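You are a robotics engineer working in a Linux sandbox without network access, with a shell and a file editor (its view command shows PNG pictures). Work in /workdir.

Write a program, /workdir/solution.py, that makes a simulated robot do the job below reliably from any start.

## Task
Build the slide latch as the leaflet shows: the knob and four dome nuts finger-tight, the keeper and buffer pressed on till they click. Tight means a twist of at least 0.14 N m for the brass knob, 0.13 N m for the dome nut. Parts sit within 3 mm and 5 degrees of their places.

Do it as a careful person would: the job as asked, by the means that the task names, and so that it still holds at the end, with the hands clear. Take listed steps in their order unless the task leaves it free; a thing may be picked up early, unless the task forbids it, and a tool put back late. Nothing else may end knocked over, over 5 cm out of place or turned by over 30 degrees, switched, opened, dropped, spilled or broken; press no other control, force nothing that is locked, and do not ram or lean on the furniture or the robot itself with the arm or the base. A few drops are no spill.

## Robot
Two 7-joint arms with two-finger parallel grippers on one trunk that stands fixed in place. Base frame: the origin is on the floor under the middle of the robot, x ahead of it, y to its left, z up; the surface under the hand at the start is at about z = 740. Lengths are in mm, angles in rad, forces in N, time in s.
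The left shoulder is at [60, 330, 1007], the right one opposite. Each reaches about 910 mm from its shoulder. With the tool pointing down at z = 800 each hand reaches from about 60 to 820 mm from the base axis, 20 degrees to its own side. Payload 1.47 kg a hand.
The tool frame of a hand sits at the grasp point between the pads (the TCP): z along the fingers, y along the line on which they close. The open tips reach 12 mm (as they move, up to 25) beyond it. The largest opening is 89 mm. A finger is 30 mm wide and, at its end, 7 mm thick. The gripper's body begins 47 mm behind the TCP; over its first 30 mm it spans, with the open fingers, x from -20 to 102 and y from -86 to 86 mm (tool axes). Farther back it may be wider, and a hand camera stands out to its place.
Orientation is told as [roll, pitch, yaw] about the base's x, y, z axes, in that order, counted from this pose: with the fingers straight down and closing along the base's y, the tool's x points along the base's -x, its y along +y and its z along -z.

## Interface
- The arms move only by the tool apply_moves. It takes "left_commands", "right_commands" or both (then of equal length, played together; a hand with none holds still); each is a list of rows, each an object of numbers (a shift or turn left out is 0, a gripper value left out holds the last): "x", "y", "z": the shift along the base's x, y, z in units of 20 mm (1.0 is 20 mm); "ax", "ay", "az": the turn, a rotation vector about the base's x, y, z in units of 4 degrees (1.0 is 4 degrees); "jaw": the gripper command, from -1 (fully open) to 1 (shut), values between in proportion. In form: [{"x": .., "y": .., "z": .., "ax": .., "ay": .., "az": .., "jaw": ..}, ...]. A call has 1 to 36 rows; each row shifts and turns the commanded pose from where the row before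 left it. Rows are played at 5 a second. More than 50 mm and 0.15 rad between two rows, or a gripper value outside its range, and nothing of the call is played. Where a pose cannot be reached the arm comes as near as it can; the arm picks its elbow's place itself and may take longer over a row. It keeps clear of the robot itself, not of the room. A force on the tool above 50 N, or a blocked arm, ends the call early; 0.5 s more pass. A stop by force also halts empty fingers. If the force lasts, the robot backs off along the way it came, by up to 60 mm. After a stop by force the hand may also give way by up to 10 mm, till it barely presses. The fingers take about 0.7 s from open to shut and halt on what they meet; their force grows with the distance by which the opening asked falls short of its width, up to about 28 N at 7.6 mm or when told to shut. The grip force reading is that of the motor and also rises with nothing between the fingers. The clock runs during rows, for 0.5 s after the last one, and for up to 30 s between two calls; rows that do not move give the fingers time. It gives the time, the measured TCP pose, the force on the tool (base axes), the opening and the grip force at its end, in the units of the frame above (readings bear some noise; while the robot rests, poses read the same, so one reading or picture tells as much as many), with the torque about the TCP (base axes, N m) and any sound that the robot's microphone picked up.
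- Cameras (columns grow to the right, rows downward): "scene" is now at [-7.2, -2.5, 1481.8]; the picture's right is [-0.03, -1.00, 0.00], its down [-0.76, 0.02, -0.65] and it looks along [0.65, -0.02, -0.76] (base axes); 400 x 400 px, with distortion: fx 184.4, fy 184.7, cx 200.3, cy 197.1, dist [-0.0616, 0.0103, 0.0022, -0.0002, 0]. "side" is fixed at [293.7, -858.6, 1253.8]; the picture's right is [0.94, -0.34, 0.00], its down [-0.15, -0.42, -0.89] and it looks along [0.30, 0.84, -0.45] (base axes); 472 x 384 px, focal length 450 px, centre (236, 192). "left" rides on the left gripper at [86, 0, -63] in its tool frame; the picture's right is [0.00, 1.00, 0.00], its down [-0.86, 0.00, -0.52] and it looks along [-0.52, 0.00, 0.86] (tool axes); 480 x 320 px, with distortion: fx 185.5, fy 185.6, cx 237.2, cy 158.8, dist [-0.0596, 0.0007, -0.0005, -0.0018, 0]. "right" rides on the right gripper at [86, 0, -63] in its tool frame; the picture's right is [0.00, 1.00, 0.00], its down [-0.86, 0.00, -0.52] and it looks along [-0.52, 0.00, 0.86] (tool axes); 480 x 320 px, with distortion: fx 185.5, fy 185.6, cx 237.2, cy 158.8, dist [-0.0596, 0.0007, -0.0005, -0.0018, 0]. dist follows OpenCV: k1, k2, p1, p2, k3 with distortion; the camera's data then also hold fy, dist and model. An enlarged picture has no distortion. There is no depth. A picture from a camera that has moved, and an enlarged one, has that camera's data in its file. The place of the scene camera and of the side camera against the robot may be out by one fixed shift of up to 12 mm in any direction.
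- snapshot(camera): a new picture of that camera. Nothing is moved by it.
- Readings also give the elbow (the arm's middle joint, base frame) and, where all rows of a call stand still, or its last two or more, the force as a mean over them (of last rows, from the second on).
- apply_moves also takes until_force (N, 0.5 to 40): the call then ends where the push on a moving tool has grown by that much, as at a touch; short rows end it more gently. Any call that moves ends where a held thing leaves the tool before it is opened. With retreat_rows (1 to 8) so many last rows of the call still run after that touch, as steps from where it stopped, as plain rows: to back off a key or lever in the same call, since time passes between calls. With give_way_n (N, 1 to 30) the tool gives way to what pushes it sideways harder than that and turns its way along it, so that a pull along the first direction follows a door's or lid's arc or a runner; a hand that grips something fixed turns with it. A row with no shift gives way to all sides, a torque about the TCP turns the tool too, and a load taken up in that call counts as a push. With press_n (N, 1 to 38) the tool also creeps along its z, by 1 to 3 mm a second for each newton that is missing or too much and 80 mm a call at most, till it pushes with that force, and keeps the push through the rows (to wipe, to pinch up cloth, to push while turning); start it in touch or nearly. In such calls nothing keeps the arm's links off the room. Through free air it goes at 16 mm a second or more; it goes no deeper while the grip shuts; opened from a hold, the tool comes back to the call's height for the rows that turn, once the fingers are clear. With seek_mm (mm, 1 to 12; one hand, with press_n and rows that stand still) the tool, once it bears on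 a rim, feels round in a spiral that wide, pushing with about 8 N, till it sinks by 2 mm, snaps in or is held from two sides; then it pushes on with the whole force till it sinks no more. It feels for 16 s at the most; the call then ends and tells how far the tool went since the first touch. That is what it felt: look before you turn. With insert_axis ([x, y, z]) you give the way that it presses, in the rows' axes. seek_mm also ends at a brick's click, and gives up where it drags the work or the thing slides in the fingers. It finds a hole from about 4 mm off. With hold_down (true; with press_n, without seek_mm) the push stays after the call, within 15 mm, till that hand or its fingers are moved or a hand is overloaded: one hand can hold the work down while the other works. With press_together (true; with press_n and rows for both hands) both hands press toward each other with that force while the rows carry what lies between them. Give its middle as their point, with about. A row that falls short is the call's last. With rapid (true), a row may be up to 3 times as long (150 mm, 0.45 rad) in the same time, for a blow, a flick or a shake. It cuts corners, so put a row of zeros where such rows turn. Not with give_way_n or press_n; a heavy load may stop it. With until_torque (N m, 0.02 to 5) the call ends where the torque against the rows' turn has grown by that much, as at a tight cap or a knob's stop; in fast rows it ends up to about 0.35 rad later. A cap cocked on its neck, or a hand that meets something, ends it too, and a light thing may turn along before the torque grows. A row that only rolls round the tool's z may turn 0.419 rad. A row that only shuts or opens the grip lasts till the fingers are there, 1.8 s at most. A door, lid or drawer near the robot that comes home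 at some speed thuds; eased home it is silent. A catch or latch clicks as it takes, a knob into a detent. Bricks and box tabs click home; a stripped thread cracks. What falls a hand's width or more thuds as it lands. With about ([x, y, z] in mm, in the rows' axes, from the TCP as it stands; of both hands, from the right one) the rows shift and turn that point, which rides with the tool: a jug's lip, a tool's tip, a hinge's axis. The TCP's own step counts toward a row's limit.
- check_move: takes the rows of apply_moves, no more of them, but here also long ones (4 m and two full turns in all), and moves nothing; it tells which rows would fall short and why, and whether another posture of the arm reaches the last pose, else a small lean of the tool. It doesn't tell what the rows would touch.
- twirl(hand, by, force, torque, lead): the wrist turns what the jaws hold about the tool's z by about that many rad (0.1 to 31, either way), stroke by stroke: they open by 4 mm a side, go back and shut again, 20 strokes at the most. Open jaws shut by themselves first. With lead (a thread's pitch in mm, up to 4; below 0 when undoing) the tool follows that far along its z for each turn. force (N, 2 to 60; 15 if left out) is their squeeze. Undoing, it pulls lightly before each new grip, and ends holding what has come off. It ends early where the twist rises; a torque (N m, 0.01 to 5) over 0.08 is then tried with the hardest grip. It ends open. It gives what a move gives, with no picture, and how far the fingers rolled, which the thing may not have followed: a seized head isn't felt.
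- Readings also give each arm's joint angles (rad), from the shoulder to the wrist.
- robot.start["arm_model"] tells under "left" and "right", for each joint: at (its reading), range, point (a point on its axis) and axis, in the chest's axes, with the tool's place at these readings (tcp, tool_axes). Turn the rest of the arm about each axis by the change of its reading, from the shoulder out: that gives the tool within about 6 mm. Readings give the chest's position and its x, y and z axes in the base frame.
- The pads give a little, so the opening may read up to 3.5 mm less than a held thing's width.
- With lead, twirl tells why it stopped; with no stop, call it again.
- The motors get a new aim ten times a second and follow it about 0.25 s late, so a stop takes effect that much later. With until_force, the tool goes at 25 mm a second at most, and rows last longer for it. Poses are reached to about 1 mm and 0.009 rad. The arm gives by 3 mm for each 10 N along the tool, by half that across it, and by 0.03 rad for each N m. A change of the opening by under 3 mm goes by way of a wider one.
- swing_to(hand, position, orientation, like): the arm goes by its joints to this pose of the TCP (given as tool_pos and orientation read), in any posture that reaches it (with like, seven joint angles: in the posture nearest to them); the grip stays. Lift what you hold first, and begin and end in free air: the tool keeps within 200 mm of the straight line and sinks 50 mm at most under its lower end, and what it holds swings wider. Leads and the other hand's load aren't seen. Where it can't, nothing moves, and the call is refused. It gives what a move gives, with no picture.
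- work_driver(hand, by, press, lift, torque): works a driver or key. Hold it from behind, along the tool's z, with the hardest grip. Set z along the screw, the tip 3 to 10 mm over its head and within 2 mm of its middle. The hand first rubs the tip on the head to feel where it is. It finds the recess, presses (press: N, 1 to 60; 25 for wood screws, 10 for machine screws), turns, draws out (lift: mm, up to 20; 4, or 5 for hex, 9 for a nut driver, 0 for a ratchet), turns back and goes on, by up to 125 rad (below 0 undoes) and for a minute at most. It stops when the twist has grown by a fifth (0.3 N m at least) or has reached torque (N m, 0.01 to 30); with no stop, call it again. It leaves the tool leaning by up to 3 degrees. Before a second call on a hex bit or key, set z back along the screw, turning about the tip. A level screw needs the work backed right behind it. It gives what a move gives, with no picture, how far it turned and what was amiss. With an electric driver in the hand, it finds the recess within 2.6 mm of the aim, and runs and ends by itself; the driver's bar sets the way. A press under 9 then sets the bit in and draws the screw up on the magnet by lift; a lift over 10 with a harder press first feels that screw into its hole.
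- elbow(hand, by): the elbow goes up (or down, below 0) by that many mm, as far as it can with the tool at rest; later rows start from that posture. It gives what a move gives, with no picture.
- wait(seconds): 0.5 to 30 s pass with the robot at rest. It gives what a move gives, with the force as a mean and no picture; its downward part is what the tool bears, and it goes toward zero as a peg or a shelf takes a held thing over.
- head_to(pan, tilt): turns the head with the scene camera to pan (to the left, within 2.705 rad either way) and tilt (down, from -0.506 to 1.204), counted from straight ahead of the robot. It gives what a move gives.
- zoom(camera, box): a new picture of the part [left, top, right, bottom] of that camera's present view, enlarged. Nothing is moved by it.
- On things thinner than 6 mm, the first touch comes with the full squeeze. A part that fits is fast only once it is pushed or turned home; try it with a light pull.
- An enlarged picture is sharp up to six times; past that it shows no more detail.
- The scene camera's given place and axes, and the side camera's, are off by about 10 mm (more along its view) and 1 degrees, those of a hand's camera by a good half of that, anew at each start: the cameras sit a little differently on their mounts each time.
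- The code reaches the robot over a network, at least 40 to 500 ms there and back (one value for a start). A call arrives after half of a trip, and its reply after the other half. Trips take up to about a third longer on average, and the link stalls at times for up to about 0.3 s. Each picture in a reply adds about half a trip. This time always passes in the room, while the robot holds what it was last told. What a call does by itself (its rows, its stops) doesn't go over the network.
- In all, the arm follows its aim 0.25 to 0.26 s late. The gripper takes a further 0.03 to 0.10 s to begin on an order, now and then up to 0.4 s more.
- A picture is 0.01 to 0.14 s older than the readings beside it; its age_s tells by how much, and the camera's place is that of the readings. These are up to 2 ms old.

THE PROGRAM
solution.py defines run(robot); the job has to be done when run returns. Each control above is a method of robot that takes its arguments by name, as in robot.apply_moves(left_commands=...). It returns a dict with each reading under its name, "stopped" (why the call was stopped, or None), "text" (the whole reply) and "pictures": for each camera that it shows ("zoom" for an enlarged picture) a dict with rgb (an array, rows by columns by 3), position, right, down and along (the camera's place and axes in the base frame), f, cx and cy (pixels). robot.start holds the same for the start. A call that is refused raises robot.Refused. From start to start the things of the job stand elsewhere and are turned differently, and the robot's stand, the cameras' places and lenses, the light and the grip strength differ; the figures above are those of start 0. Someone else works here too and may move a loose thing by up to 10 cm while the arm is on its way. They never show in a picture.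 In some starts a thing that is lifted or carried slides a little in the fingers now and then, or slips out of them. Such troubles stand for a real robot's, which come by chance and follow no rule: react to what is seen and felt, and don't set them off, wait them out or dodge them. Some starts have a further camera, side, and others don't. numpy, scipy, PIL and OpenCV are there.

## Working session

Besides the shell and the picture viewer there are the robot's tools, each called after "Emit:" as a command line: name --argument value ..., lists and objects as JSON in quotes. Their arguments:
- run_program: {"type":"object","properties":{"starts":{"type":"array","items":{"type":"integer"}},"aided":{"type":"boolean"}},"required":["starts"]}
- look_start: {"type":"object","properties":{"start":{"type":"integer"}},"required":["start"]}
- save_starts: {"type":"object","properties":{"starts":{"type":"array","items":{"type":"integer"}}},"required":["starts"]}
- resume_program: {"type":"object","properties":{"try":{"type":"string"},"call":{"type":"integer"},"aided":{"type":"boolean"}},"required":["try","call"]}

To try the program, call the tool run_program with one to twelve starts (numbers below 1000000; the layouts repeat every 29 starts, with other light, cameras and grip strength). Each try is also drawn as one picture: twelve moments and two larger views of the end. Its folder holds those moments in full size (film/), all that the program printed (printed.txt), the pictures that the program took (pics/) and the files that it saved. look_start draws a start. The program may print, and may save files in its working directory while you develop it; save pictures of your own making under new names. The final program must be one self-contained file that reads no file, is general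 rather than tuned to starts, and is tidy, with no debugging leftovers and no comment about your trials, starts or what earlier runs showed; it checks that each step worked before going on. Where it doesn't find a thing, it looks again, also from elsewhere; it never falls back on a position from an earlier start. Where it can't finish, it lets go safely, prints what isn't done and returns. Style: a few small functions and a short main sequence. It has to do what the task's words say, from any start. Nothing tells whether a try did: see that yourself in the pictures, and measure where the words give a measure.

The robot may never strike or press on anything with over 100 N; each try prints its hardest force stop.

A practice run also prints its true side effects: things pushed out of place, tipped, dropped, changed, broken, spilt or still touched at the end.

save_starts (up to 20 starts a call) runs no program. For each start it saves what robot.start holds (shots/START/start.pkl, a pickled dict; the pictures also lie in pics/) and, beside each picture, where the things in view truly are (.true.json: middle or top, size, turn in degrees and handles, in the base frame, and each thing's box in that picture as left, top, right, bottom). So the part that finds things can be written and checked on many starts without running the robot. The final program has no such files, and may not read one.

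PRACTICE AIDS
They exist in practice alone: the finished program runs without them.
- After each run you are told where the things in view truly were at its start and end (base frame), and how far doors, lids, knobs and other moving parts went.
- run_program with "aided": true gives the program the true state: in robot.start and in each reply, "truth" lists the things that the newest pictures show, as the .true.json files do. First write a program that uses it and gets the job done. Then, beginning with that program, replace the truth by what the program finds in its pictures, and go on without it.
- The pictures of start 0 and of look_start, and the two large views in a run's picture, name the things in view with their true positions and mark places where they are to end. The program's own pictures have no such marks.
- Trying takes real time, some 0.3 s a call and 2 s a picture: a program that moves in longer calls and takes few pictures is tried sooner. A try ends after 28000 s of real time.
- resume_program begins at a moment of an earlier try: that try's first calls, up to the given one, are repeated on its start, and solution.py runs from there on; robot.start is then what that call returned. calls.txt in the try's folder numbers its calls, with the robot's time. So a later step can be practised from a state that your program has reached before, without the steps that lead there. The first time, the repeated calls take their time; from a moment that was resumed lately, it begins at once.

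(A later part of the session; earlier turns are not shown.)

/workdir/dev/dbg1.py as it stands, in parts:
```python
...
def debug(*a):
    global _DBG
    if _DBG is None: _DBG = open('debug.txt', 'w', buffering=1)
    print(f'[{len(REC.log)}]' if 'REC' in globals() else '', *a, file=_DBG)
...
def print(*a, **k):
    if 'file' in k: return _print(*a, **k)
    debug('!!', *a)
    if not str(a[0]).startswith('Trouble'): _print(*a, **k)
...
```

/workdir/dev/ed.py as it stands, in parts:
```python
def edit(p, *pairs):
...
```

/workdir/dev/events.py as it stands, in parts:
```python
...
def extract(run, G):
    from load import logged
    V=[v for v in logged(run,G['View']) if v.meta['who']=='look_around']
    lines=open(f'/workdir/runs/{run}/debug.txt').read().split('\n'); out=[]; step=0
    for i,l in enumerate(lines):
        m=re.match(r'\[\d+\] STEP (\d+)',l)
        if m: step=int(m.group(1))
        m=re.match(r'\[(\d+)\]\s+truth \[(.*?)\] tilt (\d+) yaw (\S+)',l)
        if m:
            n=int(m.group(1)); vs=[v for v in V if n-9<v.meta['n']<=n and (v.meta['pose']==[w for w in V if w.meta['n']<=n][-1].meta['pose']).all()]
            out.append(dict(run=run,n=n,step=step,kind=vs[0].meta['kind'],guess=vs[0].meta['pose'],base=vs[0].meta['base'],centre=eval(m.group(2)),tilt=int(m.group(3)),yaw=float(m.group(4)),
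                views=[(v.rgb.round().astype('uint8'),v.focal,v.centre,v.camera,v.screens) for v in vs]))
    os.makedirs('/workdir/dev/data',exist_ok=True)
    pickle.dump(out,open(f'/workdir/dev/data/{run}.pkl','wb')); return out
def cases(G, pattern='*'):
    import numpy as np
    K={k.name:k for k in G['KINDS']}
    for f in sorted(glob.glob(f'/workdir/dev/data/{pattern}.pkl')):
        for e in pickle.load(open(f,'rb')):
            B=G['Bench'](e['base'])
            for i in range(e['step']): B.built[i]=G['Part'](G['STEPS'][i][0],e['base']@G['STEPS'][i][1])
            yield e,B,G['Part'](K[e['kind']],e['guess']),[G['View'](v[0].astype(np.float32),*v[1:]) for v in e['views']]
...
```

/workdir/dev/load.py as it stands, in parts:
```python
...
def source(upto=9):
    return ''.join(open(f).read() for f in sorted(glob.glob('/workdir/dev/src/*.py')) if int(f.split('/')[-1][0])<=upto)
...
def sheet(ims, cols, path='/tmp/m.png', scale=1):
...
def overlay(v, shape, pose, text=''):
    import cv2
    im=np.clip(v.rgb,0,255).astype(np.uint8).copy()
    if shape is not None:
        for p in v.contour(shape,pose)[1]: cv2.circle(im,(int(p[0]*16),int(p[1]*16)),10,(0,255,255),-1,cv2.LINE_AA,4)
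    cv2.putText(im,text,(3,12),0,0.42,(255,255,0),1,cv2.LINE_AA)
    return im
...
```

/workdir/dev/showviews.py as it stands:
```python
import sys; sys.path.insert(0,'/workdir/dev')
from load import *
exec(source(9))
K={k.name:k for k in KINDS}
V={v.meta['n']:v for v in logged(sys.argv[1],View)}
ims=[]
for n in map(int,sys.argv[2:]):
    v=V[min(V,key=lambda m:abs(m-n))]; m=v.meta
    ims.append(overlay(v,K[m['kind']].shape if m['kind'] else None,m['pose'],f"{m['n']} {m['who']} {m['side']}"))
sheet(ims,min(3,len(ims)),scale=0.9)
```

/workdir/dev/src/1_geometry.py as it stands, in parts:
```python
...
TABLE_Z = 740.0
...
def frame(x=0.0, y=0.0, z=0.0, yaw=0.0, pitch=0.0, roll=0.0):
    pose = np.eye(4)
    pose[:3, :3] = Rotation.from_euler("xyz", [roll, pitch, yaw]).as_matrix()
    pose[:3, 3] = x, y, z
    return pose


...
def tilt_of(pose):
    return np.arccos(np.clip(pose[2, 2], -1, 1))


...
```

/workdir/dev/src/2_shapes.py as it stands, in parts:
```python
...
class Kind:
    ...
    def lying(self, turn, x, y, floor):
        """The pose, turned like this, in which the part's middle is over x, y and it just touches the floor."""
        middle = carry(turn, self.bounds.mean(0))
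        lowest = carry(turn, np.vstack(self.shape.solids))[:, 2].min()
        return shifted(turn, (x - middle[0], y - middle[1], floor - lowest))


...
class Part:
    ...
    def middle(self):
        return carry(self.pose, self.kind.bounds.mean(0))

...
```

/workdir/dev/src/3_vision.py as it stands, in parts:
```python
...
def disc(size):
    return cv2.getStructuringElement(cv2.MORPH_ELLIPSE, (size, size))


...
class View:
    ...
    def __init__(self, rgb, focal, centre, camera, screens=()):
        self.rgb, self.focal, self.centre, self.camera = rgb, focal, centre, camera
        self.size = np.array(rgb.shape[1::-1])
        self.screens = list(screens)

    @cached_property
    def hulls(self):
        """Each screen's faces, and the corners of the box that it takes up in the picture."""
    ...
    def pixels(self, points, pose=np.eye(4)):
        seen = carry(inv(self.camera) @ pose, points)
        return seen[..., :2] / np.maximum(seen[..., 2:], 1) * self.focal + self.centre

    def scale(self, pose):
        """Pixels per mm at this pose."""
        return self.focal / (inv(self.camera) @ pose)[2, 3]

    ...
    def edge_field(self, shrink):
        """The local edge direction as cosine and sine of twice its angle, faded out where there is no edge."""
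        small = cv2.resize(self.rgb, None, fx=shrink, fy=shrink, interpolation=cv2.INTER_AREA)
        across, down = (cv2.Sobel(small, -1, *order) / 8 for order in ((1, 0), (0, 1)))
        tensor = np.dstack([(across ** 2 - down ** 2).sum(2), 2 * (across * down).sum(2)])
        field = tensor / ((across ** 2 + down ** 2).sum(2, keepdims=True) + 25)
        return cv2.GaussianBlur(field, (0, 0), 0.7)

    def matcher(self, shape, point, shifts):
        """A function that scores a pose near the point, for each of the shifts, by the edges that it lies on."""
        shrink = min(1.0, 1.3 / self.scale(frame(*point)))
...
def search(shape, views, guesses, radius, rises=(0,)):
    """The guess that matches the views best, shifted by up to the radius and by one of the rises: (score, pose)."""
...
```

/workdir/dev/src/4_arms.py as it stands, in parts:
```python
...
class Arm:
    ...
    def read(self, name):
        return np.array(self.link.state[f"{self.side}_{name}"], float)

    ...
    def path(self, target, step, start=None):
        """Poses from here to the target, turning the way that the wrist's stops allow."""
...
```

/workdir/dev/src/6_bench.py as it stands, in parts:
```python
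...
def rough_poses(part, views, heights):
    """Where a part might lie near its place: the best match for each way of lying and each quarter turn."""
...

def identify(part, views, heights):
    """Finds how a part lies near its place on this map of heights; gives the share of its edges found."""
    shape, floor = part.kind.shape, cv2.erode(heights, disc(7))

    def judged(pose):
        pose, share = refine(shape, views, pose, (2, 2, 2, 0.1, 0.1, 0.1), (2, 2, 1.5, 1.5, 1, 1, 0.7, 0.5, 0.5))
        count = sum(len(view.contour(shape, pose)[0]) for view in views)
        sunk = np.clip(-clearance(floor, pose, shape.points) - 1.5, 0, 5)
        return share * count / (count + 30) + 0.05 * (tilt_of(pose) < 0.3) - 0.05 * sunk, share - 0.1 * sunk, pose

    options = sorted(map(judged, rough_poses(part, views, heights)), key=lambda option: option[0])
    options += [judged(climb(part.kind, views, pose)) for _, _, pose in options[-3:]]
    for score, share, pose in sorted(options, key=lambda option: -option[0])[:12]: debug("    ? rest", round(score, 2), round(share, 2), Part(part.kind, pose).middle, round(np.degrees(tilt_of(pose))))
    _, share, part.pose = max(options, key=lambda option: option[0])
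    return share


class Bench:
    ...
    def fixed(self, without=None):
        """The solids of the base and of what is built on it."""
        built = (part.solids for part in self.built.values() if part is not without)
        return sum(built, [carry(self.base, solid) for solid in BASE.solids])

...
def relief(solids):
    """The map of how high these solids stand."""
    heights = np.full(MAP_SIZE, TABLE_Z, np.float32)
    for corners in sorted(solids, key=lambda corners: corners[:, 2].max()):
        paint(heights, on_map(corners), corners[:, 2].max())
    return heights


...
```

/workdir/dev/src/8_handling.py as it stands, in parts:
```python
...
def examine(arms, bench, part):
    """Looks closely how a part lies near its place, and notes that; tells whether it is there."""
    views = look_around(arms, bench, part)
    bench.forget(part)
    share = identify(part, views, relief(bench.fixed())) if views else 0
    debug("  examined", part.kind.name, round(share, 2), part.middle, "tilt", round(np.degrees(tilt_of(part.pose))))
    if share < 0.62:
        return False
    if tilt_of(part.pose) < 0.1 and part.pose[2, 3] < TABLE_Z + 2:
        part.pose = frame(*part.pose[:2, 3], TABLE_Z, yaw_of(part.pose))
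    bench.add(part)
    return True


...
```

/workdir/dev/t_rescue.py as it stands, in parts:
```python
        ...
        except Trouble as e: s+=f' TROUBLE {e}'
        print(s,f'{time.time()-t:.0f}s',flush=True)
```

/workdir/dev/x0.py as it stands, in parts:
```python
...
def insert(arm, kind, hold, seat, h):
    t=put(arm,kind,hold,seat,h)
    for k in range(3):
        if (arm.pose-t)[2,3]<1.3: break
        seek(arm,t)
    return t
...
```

View /tmp/a.png

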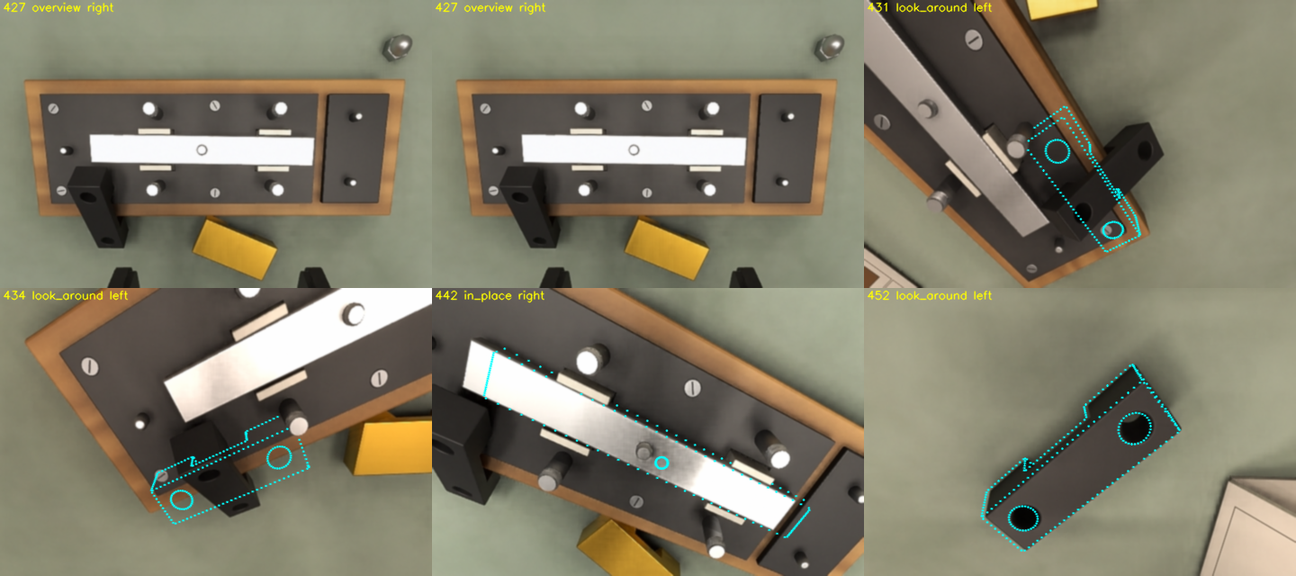

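View /tmp/b.png

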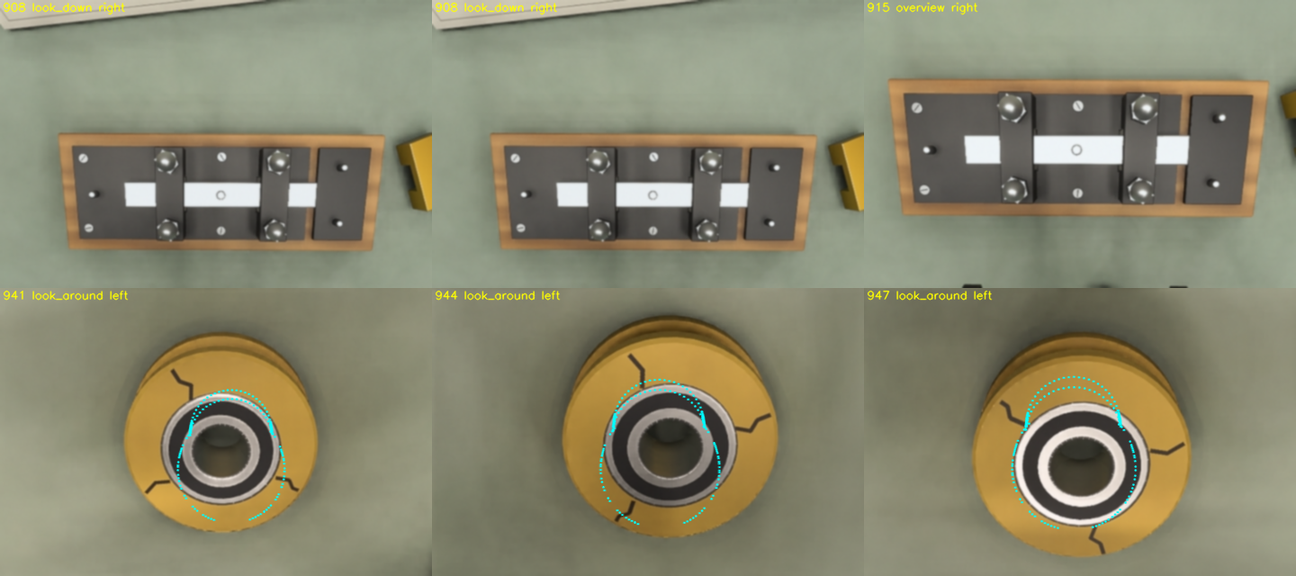

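View /tmp/c.png

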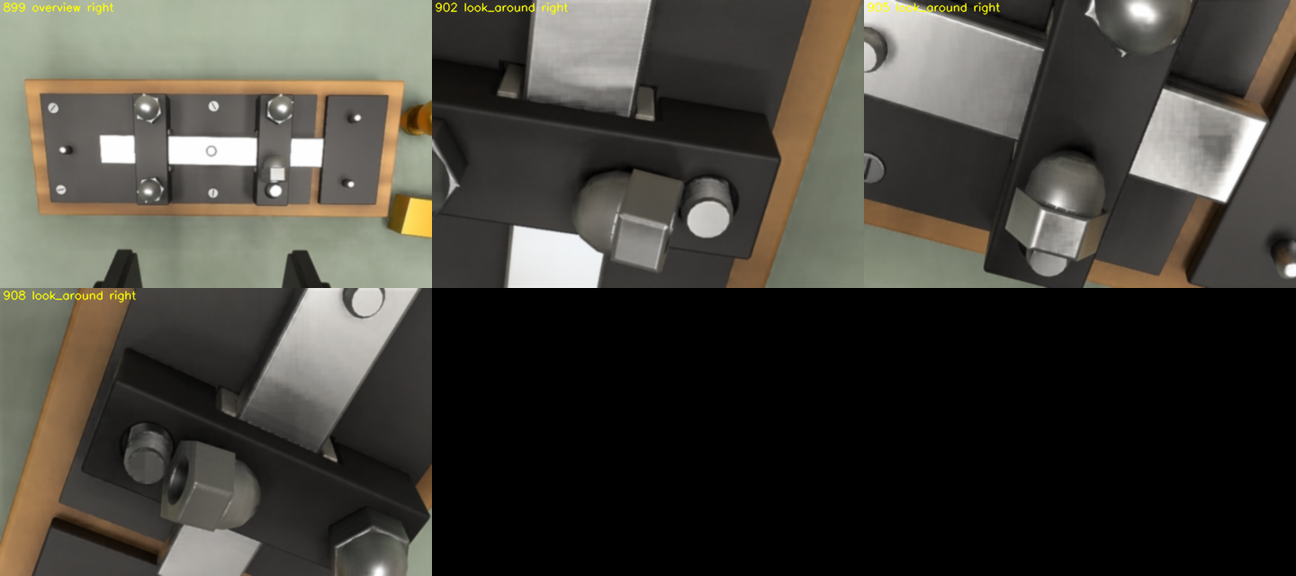

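```bash
cd /workdir; ls -la dev/data; cat > /tmp/p.py <<'E'
import sys; sys.path.insert(0,'/workdir/dev')
from load import *
exec(source(9))
from events import cases
for e,B,part,views in cases(globals(),'*'):
    d=norm((part.middle-e['centre'])[:2])
    print(e['run'][-11:].replace('_start','/'),e['n'],e['kind'][:5],part.middle[:2].round().astype(int),'P' if d<60 else '-', (round(d),e['centre'][2],e['tilt']) if d<60 else '',end=' ; ')
E
python3 /tmp/p.py | fold -w 4000 | head -c 14000; df -h /workdir | tail -1; du -sh runs
```

```text
total 302720
drwxr-xr-x 2 agent agent     4096 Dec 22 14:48 .
drwxr-xr-x 6 agent agent     4096 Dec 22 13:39 ..
-rw-r--r-- 1 agent agent 14777476 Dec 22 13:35 028_start58.pkl
-rw-r--r-- 1 agent agent 17703279 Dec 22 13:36 028_start59.pkl
-rw-r--r-- 1 agent agent 17674904 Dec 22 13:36 028_start60.pkl
-rw-r--r-- 1 agent agent 10343627 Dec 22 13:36 028_start61.pkl
-rw-r--r-- 1 agent agent 57634337 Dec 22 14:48 029_start62.pkl
-rw-r--r-- 1 agent agent        5 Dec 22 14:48 029_start63.pkl
-rw-r--r-- 1 agent agent 25045768 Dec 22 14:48 029_start64.pkl
-rw-r--r-- 1 agent agent 50025986 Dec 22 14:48 029_start65.pkl
-rw-r--r-- 1 agent agent 44218172 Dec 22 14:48 029_start66.pkl
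-rw-r--r-- 1 agent agent 72514650 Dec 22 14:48 029_start67.pkl
028/58 165 slide [570  11] P (35, 748.0, 141) ; 028/58 351 slide [554  -3] P (14, 748.0, 141) ; 028/58 370 slide [549 -16] P (2, 748.0, 141) ; 028/58 398 slide [497 -41] P (3, 751.0, 90) ; 028/58 415 slide [496 -38] P (0, 751.0, 90) ; 028/58 435 slide [496 -38] P (0, 751.0, 90) ; 028/58 456 slide [496 -38] P (0, 751.0, 90) ; 028/58 475 slide [496 -38] P (0, 751.0, 90) ; 028/58 496 slide [496 -38] P (0, 751.0, 90) ; 028/58 517 slide [496 -38] P (0, 751.0, 90) ; 028/59 96 liner [679   0] P (4, 783.0, 0) ; 028/59 134 liner [ 601 -123] P (0, 748.0, 0) ; 028/59 167 liner [ 561 -100] P (0, 748.0, 0) ; 028/59 232 slide [561  38] P (0, 748.0, 0) ; 028/59 325 guide [586 -17] P (1, 751.0, 180) ; 028/59 351 guide [520 -40] P (5, 752.0, 90) ; 028/59 375 guide [520 -40] P (3, 751.0, 0) ; 028/59 698 knob [563 -66] P (10, 754.0, 86) ; 028/59 728 knob [520 -40] P (4, 760.0, 0) ; 028/59 826 buffe [639 188] P (1, 750.0, 88) ; 028/59 852 buffe [520 -40] P (4, 749.0, 0) ; 028/59 914 keepe [ 756 -342] P (1, 751.0, 0) ; 028/60 161 slide [493 214] P (0, 748.0, 0) ; 028/60 256 guide [686 182] P (1, 752.0, 90) ; 028/60 283 guide [520 -15] P (3, 751.0, 0) ; 028/60 413 dome  [ 534 -283] P (4, 749.0, 0) ; 028/60 492 dome  [ 579 -132] P (1, 749.0, 0) ; 028/60 559 dome  [ 715 -314] P (1, 749.0, 0) ; 028/60 592 dome  [ 710 -291] P (3, 749.0, 0) ; 028/60 699 knob [738 -32] -  ; 028/60 711 knob [804 -94] P (5, 754.0, 86) ; 028/60 739 knob [592  -5] -  ; 028/60 751 knob [520 -15] P (5, 760.0, 0) ; 028/60 885 keepe [ 657 -141] P (4, 786.0, 0) ; 028/61 124 liner [420 -99] P (1, 748.0, 0) ; 028/61 155 liner [395 -40] P (1, 748.0, 0) ; 028/61 268 guide [546 -91] P (4, 793.0, 14) ; 028/61 329 guide [ 602 -102] -  ; 028/61 347 guide [546 -91] P (5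, 793.0, 14) ; 028/61 374 guide [395 -40] P (1, 751.0, 0) ; 028/61 565 dome  [ 265 -271] P (1, 749.0, 0) ; 029/62 97 liner [625  19] P (2, 782.0, 10) ; 029/62 122 liner [495 -15] P (0, 748.0, 0) ; 029/62 161 liner [390 239] P (1, 748.0, 0) ; 029/62 222 slide [555  31] P (0, 748.0, 0) ; 029/62 231 slide [839 196] -  ; 029/62 240 slide [799 406] -  ; 029/62 249 slide [547 385] -  ; 029/62 311 slide [555  31] P (0, 748.0, 0) ; 029/62 320 slide [545 380] -  ; 029/62 340 slide [544 381] -  ; 029/62 402 slide [555  31] P (0, 748.0, 0) ; 029/62 411 slide [545 380] -  ; 029/62 433 slide [545 380] -  ; 029/62 495 slide [555  32] P (1, 748.0, 0) ; 029/62 504 slide [546 381] -  ; 029/62 525 slide [545 380] -  ; 029/62 587 slide [554  31] P (1, 748.0, 0) ; 029/62 596 slide [546 381] -  ; 029/62 616 slide [545 380] -  ; 029/62 678 slide [555  32] P (1, 748.0, 0) ; 029/62 687 slide [545 380] -  ; 029/62 707 slide [545 380] -  ; 029/62 769 slide [555  31] P (0, 748.0, 0) ; 029/62 778 slide [546 381] -  ; 029/62 799 slide [545 380] -  ; 029/62 861 slide [555  31] P (0, 748.0, 0) ; 029/62 870 slide [545 380] -  ; 029/62 890 slide [545 380] -  ; 029/62 952 slide [555  31] P (0, 748.0, 0) ; 029/62 961 slide [546 380] -  ; 029/62 982 slide [545 380] -  ; 029/62 1044 slide [555  32] P (1, 748.0, 0) ; 029/62 1053 slide [545 380] -  ; 029/62 1074 slide [545 380] -  ; 029/62 1137 slide [555  31] P (0, 748.0, 0) ; 029/62 1146 slide [545 380] -  ; 029/62 1168 slide [545 380] -  ; 029/62 1225 slide [555  31] P (0, 748.0, 0) ; 029/62 1234 slide [545 380] -  ; 029/64 93 liner [716 156] P (1, 748.0, 0) ; 029/64 130 liner [876 138] -  ; 029/64 139 liner [570  38] P (6, 748.0, 0) ; 029/64 170 liner [520 -15] P (0, 748.0, 0) ; 029/64 235 slide [651 -31] P (8, 787.0, 14) ; 029/64 262 slide [520 -15] P (2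, 748.0, 0) ; 029/64 329 guide [506 196] P (1, 751.0, 0) ; 029/64 368 guide [604 154] P (0, 751.0, 0) ; 029/64 495 dome  [ 547 -128] P (4, 749.0, 0) ; 029/64 565 dome  [ 731 -325] P (1, 749.0, 0) ; 029/64 630 dome  [878 138] -  ; 029/64 640 dome  [ 790 -105] P (3, 748.0, 90) ; 029/64 663 dome  [520 -15] P (7, 748.0, 125) ; 029/64 688 dome  [520 -15] P (1, 748.0, 102) ; 029/64 711 dome  [520 -15] P (7, 749.0, 0) ; 029/64 745 dome  [647 -75] P (0, 813.0, 0) ; 
029/64 840 knob [675 -28] P (1, 813.0, 0) ; 029/65 124 liner [806 146] P (1, 748.0, 0) ; 029/65 157 liner [520 -65] P (1, 748.0, 0) ; 029/65 226 slide [ 798 -113] -  ; 029/65 246 slide [ 777 -142] -  ; 029/65 255 slide [539 -89] P (1, 748.0, 0) ; 029/65 320 guide [724 -72] P (5, 811.0, 22) ; 029/65 347 guide [520 -65] P (2, 751.0, 0) ; 029/65 382 guide [724 111] P (0, 751.0, 0) ; 029/65 420 guide [707  84] P (0, 751.0, 0) ; 029/65 450 guide [520 -65] P (0, 751.0, 0) ; 029/65 739 dome  [ 644 -200] P (2, 748.0, 105) ; 029/65 762 dome  [520 -65] P (1, 748.0, 90) ; 029/65 789 dome  [520 -65] P (2, 749.0, 0) ; 029/65 877 knob [945 100] -  ; 029/65 887 knob [ 545 -159] P (7, 760.0, 0) ; 029/65 929 knob [945 100] -  ; 029/65 938 knob [617 302] -  ; 029/65 947 knob [643 283] -  ; 029/65 973 knob [649 280] -  ; 029/65 1004 knob [649 280] -  ; 029/65 1034 knob [649 280] -  ; 029/65 1064 knob [649 280] -  ; 029/65 1092 knob [649 280] -  ; 029/65 1125 knob [649 280] -  ; 029/65 1140 knob [945 100] -  ; 029/65 1149 knob [903 311] -  ; 029/65 1158 knob [633 281] -  ; 029/65 1184 knob [649 280] -  ; 029/65 1219 knob [649 280] -  ; 029/65 1251 knob [649 280] -  ; 029/65 1266 knob [945 100] -  ; 029/65 1275 knob [650 313] -  ; 029/65 1284 knob [903 311] -  ; 029/65 1293 knob [643 306] -  ; 029/66 98 liner [569 -88] P (2, 783.0, 0) ;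 029/66 137 liner [513 166] P (1, 748.0, 0) ; 029/66 173 liner [ 504 -157] P (0, 748.0, 0) ; 029/66 201 liner [425 -65] P (1, 748.0, 0) ; 029/66 266 slide [ 575 -129] P (1, 785.0, 0) ; 029/66 275 slide [507 -35] -  ; 029/66 313 guide [675 172] P (1, 751.0, 0) ; 029/66 350 guide [ 694 -103] P (0, 751.0, 180) ; 029/66 373 guide [445 -65] P (0, 751.0, 180) ; 029/66 399 guide [445 -65] P (4, 752.0, 90) ; 029/66 427 guide [445 -65] P (2, 751.0, 0) ; 029/66 464 guide [444 -62] P (1, 751.0, 0) ; 029/66 527 dome  [ 526 -145] P (5, 778.0, 0) ; 029/66 560 dome  [ 522 -147] P (2, 778.0, 0) ; 029/66 639 dome  [ 382 -295] P (2, 749.0, 0) ; 029/66 672 dome  [337  29] P (1, 749.0, 0) ; 029/66 739 dome  [ 399 -141] P (1, 749.0, 0) ; 029/66 809 dome  [520 302] -  ; 029/66 820 dome  [ 394 -317] P (6, 748.0, 90) ; 029/66 846 dome  [445 -65] P (1, 748.0, 90) ; 029/66 871 dome  [445 -65] P (4, 749.0, 0) ; 029/66 908 dome  [ 561 -175] P (2, 805.0, 102) ; 029/66 927 dome  [ 563 -174] P (0, 805.0, 102) ; 029/66 952 dome  [ 563 -174] P (0, 805.0, 102) ; 029/66 974 dome  [ 563 -174] P (0, 805.0, 102) ; 029/66 995 dome  [ 563 -174] P (0, 805.0, 102) ; 029/66 1017 dome  [ 563 -174] P (0, 805.0, 102) ; 029/66 1043 dome  [ 563 -174] P (0, 805.0, 102) ; 029/66 1065 dome  [ 563 -174] P (0, 805.0, 102) ; 029/66 1087 dome  [ 563 -174] P (0, 805.0, 102) ; 029/67 104 liner [752  87] P (1, 748.0, 0) ; 029/67 128 liner [758   6] P (0, 748.0, 0) ; 029/67 166 liner [494  46] P (0, 748.0, 0) ; 029/67 208 liner [522  -8] P (1, 748.0, 0) ; 029/67 244 liner [670 -58] P (2, 783.0, 0) ; 029/67 317 slide [845 406] -  ; 029/67 326 slide [597 384] -  ; 029/67 335 slide [567  68] P (20, 748.0, 0) ; 029/67 361 slide [555  83] P (1, 748.0, 0) ; 029/67 437 guide [633  56] P (11, 773.0, 38) ; 029/67 452 guide [763 273] P (1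, 751.0, 0) ; 029/67 493 guide [620 402] -  ; 029/67 502 guide [845 406] -  ; 029/67 511 guide [597 384] -  ; 029/67 571 guide [ 918 -164] -  ; 029/67 581 guide [595 379] -  ; 029/67 601 guide [ 918 -164] -  ; 029/67 611 guide [595 381] -  ; 029/67 676 guide [ 917 -163] -  ; 029/67 686 guide [595 379] -  ; 029/67 708 guide [ 917 -163] -  ; 029/67 720 guide [595 381] -  ; 029/67 784 guide [595 380] -  ; 029/67 806 guide [594 381] -  ; 029/67 869 guide [604  65] P (22, 773.0, 38) ; 029/67 878 guide [595 379] -  ; 029/67 900 guide [604  65] P (22, 773.0, 38) ; 029/67 909 guide [594 381] -  ; 029/67 972 guide [604  65] P (22, 773.0, 38) ; 029/67 981 guide [595 379] -  ; 029/67 1003 guide [604  65] P (22, 773.0, 38) ; 029/67 1012 guide [594 381] -  ; 029/67 1079 guide [595 380] -  ; 029/67 1099 guide [594 382] -  ; 029/67 1164 guide [603  66] P (23, 773.0
, 38) ; 029/67 1173 guide [595 380] -  ; 029/67 1194 guide [603  66] P (23, 773.0, 38) ; 029/67 1203 guide [595 381] -  ; 029/67 1264 guide [603  66] P (23, 773.0, 38) ; 029/67 1273 guide [595 380] -  ; 029/67 1295 guide [603  66] P (23, 773.0, 38) ; 029/67 1304 guide [595 381] -  ; 029/67 1368 guide [595 379] -  ; 029/67 1390 guide [595 380] -  ; 029/67 1451 guide [595 379] -  ; 029/67 1475 guide [594 381] -  ; 029/67 1536 guide [595 380] -  ; 029/67 1558 guide [594 381] -  ; 029/67 1619 guide [595 380] -  ; /dev/vda        252G  2.6G   79G   4% /
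876M	runs
```

```bash
cd /workdir; grep -n -A16 "^\[21[0-9]\]" runs/029_start62/debug.txt | head -40; python3 dev/showviews.py 029_start62 216 219 222
```

```text
88:[212]   changes []
89-[222]     ? rest 0.41 0.46 [572.13   2.42 786.83] 139
90-[222]     ? rest 0.41 0.33 [578.33  -1.88 757.86] 139
91-[222]     ? rest 0.4 0.38 [567.64   9.11 775.36] 6
92-[222]     ? rest 0.4 0.42 [568.7   11.86 778.55] 20
93-[222]     ? rest 0.4 0.37 [567.66   9.13 775.31] 6
94-[222]     ? rest 0.4 0.45 [572.08   4.1  786.77] 138
95-[222]     ? rest 0.38 0.34 [567.65  10.63 776.28] 7
96-[222]     ? rest 0.37 0.34 [567.66  10.65 776.27] 7
97-[222]     ? rest 0.35 0.32 [571.17  17.63 800.44] 10
98-[222]     ? rest 0.35 0.4 [562.01  28.59 812.08] 143
99-[222]     ? rest 0.32 0.28 [569.82  22.54 797.25] 10
100-[222]     ? rest 0.31 0.23 [568.01   3.14 768.94] 174
101-[222]   examined slide bar 0.46 [572.13   2.42 786.83] tilt 139
102-[222]     truth [555.0, 31.0, 748.0] tilt 0 yaw 88.0 guess [555.  31. 748.] 43s
103-[231]     ? rest 0.4 0.37 [879.42 174.36 749.06] 6
104-[231]     ? rest 0.4 0.37 [879.41 174.36 749.09] 6
```

View /tmp/m.png

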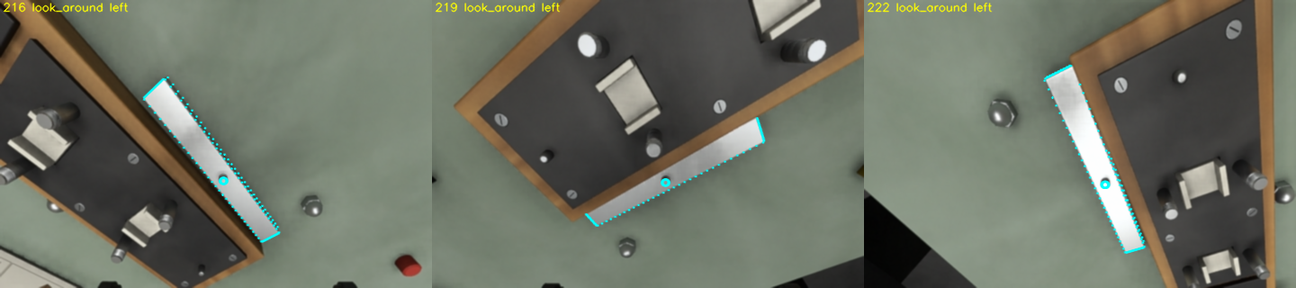

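```bash
cd /workdir; cat > /tmp/q.py <<'E'
import re,glob,numpy as np
good={};bad={}
for f in sorted(glob.glob('/workdir/runs/02[89]*/debug.txt')):
    L=open(f).read().split('\n')
    for a,b in zip(L,L[1:]):
        m=re.match(r'\[\d+\]\s+examined (.*?) ([\d.-]+) \[(.*?)\] tilt (\d+)',a); t=re.search(r'truth \[(.*?)\] tilt (\d+)',b)
        if m and t:
            p=np.array(m.group(3).split(),float); q=np.array(eval(t.group(1)))
            ok=np.linalg.norm(p-q)<5 and abs(int(m.group(4))-int(t.group(2)))<12
            (good if ok else bad).setdefault(m.group(1),[]).append(float(m.group(2)))
for k in good: print(k,'good',sorted(good[k])[:8],'bad',sorted(bad.get(k,[]))[::-1][:8])
E
python3 /tmp/q.py
```

```text
slide bar good [0.81, 0.81, 0.82, 0.84, 0.85, 0.86, 0.87, 0.87] bad [0.67, 0.62, 0.62, 0.57, 0.51, 0.5, 0.5, 0.49]
liner good [0.82, 0.83, 0.9, 0.9, 0.91, 0.91, 0.91, 0.92] bad [0.32]
guide good [0.86, 0.88, 0.88, 0.9, 0.91, 0.92, 0.92, 0.92] bad [0.44, 0.43, 0.41, 0.41, 0.41, 0.38, 0.38, 0.38]
knob good [0.9, 0.91, 0.92, 0.94, 0.95, 0.98] bad [0.65, 0.65, 0.65, 0.64, 0.63, 0.63, 0.63, 0.63]
buffer good [0.86, 0.94] bad []
keeper good [0.77, 0.79] bad []
dome nut good [0.82, 0.84, 0.84, 0.85, 0.85, 0.85, 0.85, 0.86] bad [0.52, 0.36]
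```

```bash
cd /workdir; cp -r dev/src dev/src_029; python3 - <<'E'
import sys; sys.path.insert(0,'dev')
from ed import edit
edit('3_vision.py',
('''        self.screens = list(screens)

''','''        self.screens = list(screens)
        self.known = []  # solids whose edges a search is not to be drawn to

'''),
('''        field = tensor / ((across ** 2 + down ** 2).sum(2, keepdims=True) + 25)
''','''        field = tensor / ((across ** 2 + down ** 2).sum(2, keepdims=True) + 25)
        for corners in self.known:
            for rim in corners, corners[corners[:, 2] > corners[:, 2].max() - 1]:
                cv2.polylines(field, [cv2.convexHull(np.int32((self.pixels(rim) + 0.5) * shrink))], True, (0, 0), 3)
'''))
edit('6_bench.py',
('''    options = sorted(map(judged, rough_poses(part, views, heights)), key=lambda option: option[0])
''','''    options = sorted(map(judged, (part.pose, *rough_poses(part, views, heights))), key=lambda option: option[0])
'''),
('''def identify(part, views, heights):
    """Finds how a part lies near its place on this map of heights; gives the share of its edges found."""
    shape, floor = part.kind.shape, cv2.erode(heights, disc(7))
''','''def identify(part, views, solids):
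    """Finds how a part lies near its place, on the table or on these solids; gives the share of its edges found."""
    shape, heights = part.kind.shape, relief(solids)
    floor = cv2.erode(heights, disc(7))
    for view in views:
        view.known = solids
'''))
edit('8_handling.py',('identify(part, views, relief(bench.fixed()))','identify(part, views, bench.fixed())'),('if share < 0.62:','if share < 0.7:'))
E
cat > dev/t_id.py <<'E'
import sys,time; sys.path.insert(0,'/workdir/dev')
from load import *
exec(source(9))
from events import cases
cv2.setNumThreads(1)
def debug(*a): pass
if len(sys.argv)>3: exec(open(sys.argv[3]).read())
want=[w.split('/') for w in sys.argv[1].split(',')]
blind=int(sys.argv[2])
rng=np.random.default_rng(0)
for pat,ns in want:
  for e,B,part,views in cases(globals(),pat.replace('_','_start')):
    if str(e['n']) not in ns.split('+'): continue
    if blind: part.pose=part.kind.lying(frame(),*(part.middle[:2]+rng.uniform(-1,1,2)*part.kind.size/12),TABLE_Z)
    t=time.time(); s=identify(part,views,B.fixed()); d=norm(part.middle-e['centre'])
    print(e['run'],e['n'],e['kind'],round(s,2),'OK ' if d<5 and abs(np.degrees(tilt_of(part.pose))-e['tilt'])<10 else 'BAD',part.middle.round(),round(np.degrees(tilt_of(part.pose))),e['centre'],e['tilt'],f'{time.time()-t:.0f}s',flush=True)
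E
export OMP_NUM_THREADS=1 OPENBLAS_NUM_THREADS=1
(python3 dev/t_id.py 029_67/437+869+900+1164+335,029_62/222+97 1 > /tmp/o1 &  python3 dev/t_id.py 028_58/165+351,028_61/268+347,029_64/235,029_65/320,029_66/908+266,028_60/885 1 > /tmp/o2; wait); cat /tmp/o1 /tmp/o2
```

```text
029_start67 335 slide bar 0.59 BAD [563.  73. 748.] 2 (555.0, 84.0, 748.0) 0 37s
029_start67 437 guide 0.14 BAD [626.  63. 774.] 141 (626.0, 64.0, 773.0) 38 18s
029_start67 869 guide 0.24 BAD [626.  64. 773.] 142 (626.0, 64.0, 773.0) 38 15s
029_start67 900 guide 0.23 BAD [626.  64. 773.] 142 (626.0, 64.0, 773.0) 38 15s
029_start67 1164 guide 0.22 BAD [626.  64. 773.] 142 (626.0, 64.0, 773.0) 38 15s
029_start62 97 liner 0.81 OK  [625.  20. 781.] 10 (625.0, 21.0, 782.0) 10 4s
029_start62 222 slide bar 0.57 BAD [565.  -5. 799.] 87 (555.0, 31.0, 748.0) 0 43s
028_start58 165 slide bar 0.63 BAD [551. -17. 747.] 162 (547.0, -15.0, 748.0) 141 38s
028_start58 351 slide bar 0.78 BAD [550. -17. 746.] 153 (547.0, -15.0, 748.0) 141 32s
028_start61 268 guide 0.92 OK  [542. -93. 793.] 14 (542.0, -93.0, 793.0) 14 18s
028_start61 347 guide 0.91 OK  [542. -93. 793.] 14 (542.0, -93.0, 793.0) 14 18s
029_start64 235 slide bar 0.88 OK  [647. -36. 787.] 13 (646.0, -36.0, 787.0) 14 43s
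029_start65 320 guide 0.45 BAD [723. -78. 810.] 69 (723.0, -77.0, 811.0) 22 16s
029_start66 266 slide bar 0.9 OK  [ 575. -129.  784.] 0 (575.0, -128.0, 785.0) 0 45s
029_start66 908 dome nut 0.91 OK  [ 563. -174.  805.] 102 (563.0, -174.0, 805.0) 102 9s
028_start60 885 keeper 0.75 OK  [ 653. -145.  786.] 2 (654.0, -145.0, 786.0) 0 13s
```

```bash
cd /workdir; cat > /tmp/p.py <<'E'
import sys,time; sys.path.insert(0,'/workdir/dev')
from load import *
exec(source(9))
from events import cases
cv2.setNumThreads(1)
def debug(*a): print(*a)
ims=[]
pat,n=sys.argv[1],int(sys.argv[2])
for e,B,part,views in cases(globals(),pat):
    if e['n']!=n: continue
    part.pose=part.kind.lying(frame(),*(part.middle[:2]+(5,-6)),TABLE_Z)
    s=identify(part,views,B.fixed()); print(e['centre'],e['tilt'],e['yaw'])
    ims+=[overlay(v,part.kind.shape,part.pose) for v in views]
    for v in views:
        sh=min(1,1.3/v.scale(part.pose)); f=v.edge_field(sh); ims.append(cv2.resize(norm(f,axis=2)*255,v.size))
sheet(ims,3,path=sys.argv[3],scale=0.9)
E
export OMP_NUM_THREADS=1 OPENBLAS_NUM_THREADS=1
python3 /tmp/p.py 029_start67 335 /tmp/a.png > /tmp/o1 & python3 /tmp/p.py 029_start62 222 /tmp/b.png >/tmp/o2; wait; cat /tmp/o1 /tmp/o2
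```

```text
    ? rest 0.56 0.65 [552.2   80.82 758.51] 138
    ? rest 0.4 0.46 [550.31  79.46 758.69] 145
    ? rest 0.39 0.44 [574.47  71.5  770.21] 161
    ? rest 0.37 0.35 [597.72  58.42 825.54] 9
    ? rest 0.37 0.41 [569.46  72.05 780.9 ] 134
    ? rest 0.37 0.1 [569.84  63.4  748.13] 1
    ? rest 0.37 0.1 [569.85  63.38 748.13] 1
    ? rest 0.36 0.25 [571.76  67.23 760.75] 10
    ? rest 0.36 0.33 [597.2   56.52 825.38] 10
    ? rest 0.35 0.33 [601.12  37.25 747.96] 2
    ? rest 0.35 0.33 [573.22  66.5  755.81] 170
    ? rest 0.35 0.32 [601.13  37.27 747.93] 2
(555.0, 84.0, 748.0) 0 127.0
    ? rest 0.47 0.55 [551.65  34.2  781.67] 142
    ? rest 0.42 0.48 [559.42  29.64 809.1 ] 133
    ? rest 0.41 0.48 [559.61  30.02 808.13] 132
    ? rest 0.4 0.46 [552.63  27.12 786.49] 141
    ? rest 0.36 0.42 [559.99  32.64 810.41] 138
    ? rest 0.35 0.4 [559.98  32.67 810.28] 139
    ? rest 0.34 0.38 [561.11  -1.35 783.42] 90
    ? rest 0.34 0.32 [560.08  25.74 747.62] 1
    ? rest 0.33 0.36 [564.15  -2.12 796.5 ] 90
    ? rest 0.32 0.37 [546.77  32.69 753.3 ] 140
    ? rest 0.31 0.37 [556.47  22.51 798.74] 134
    ? rest 0.31 0.34 [564.08  14.53 794.16] 92
(555.0, 31.0, 748.0) 0 88.0
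```

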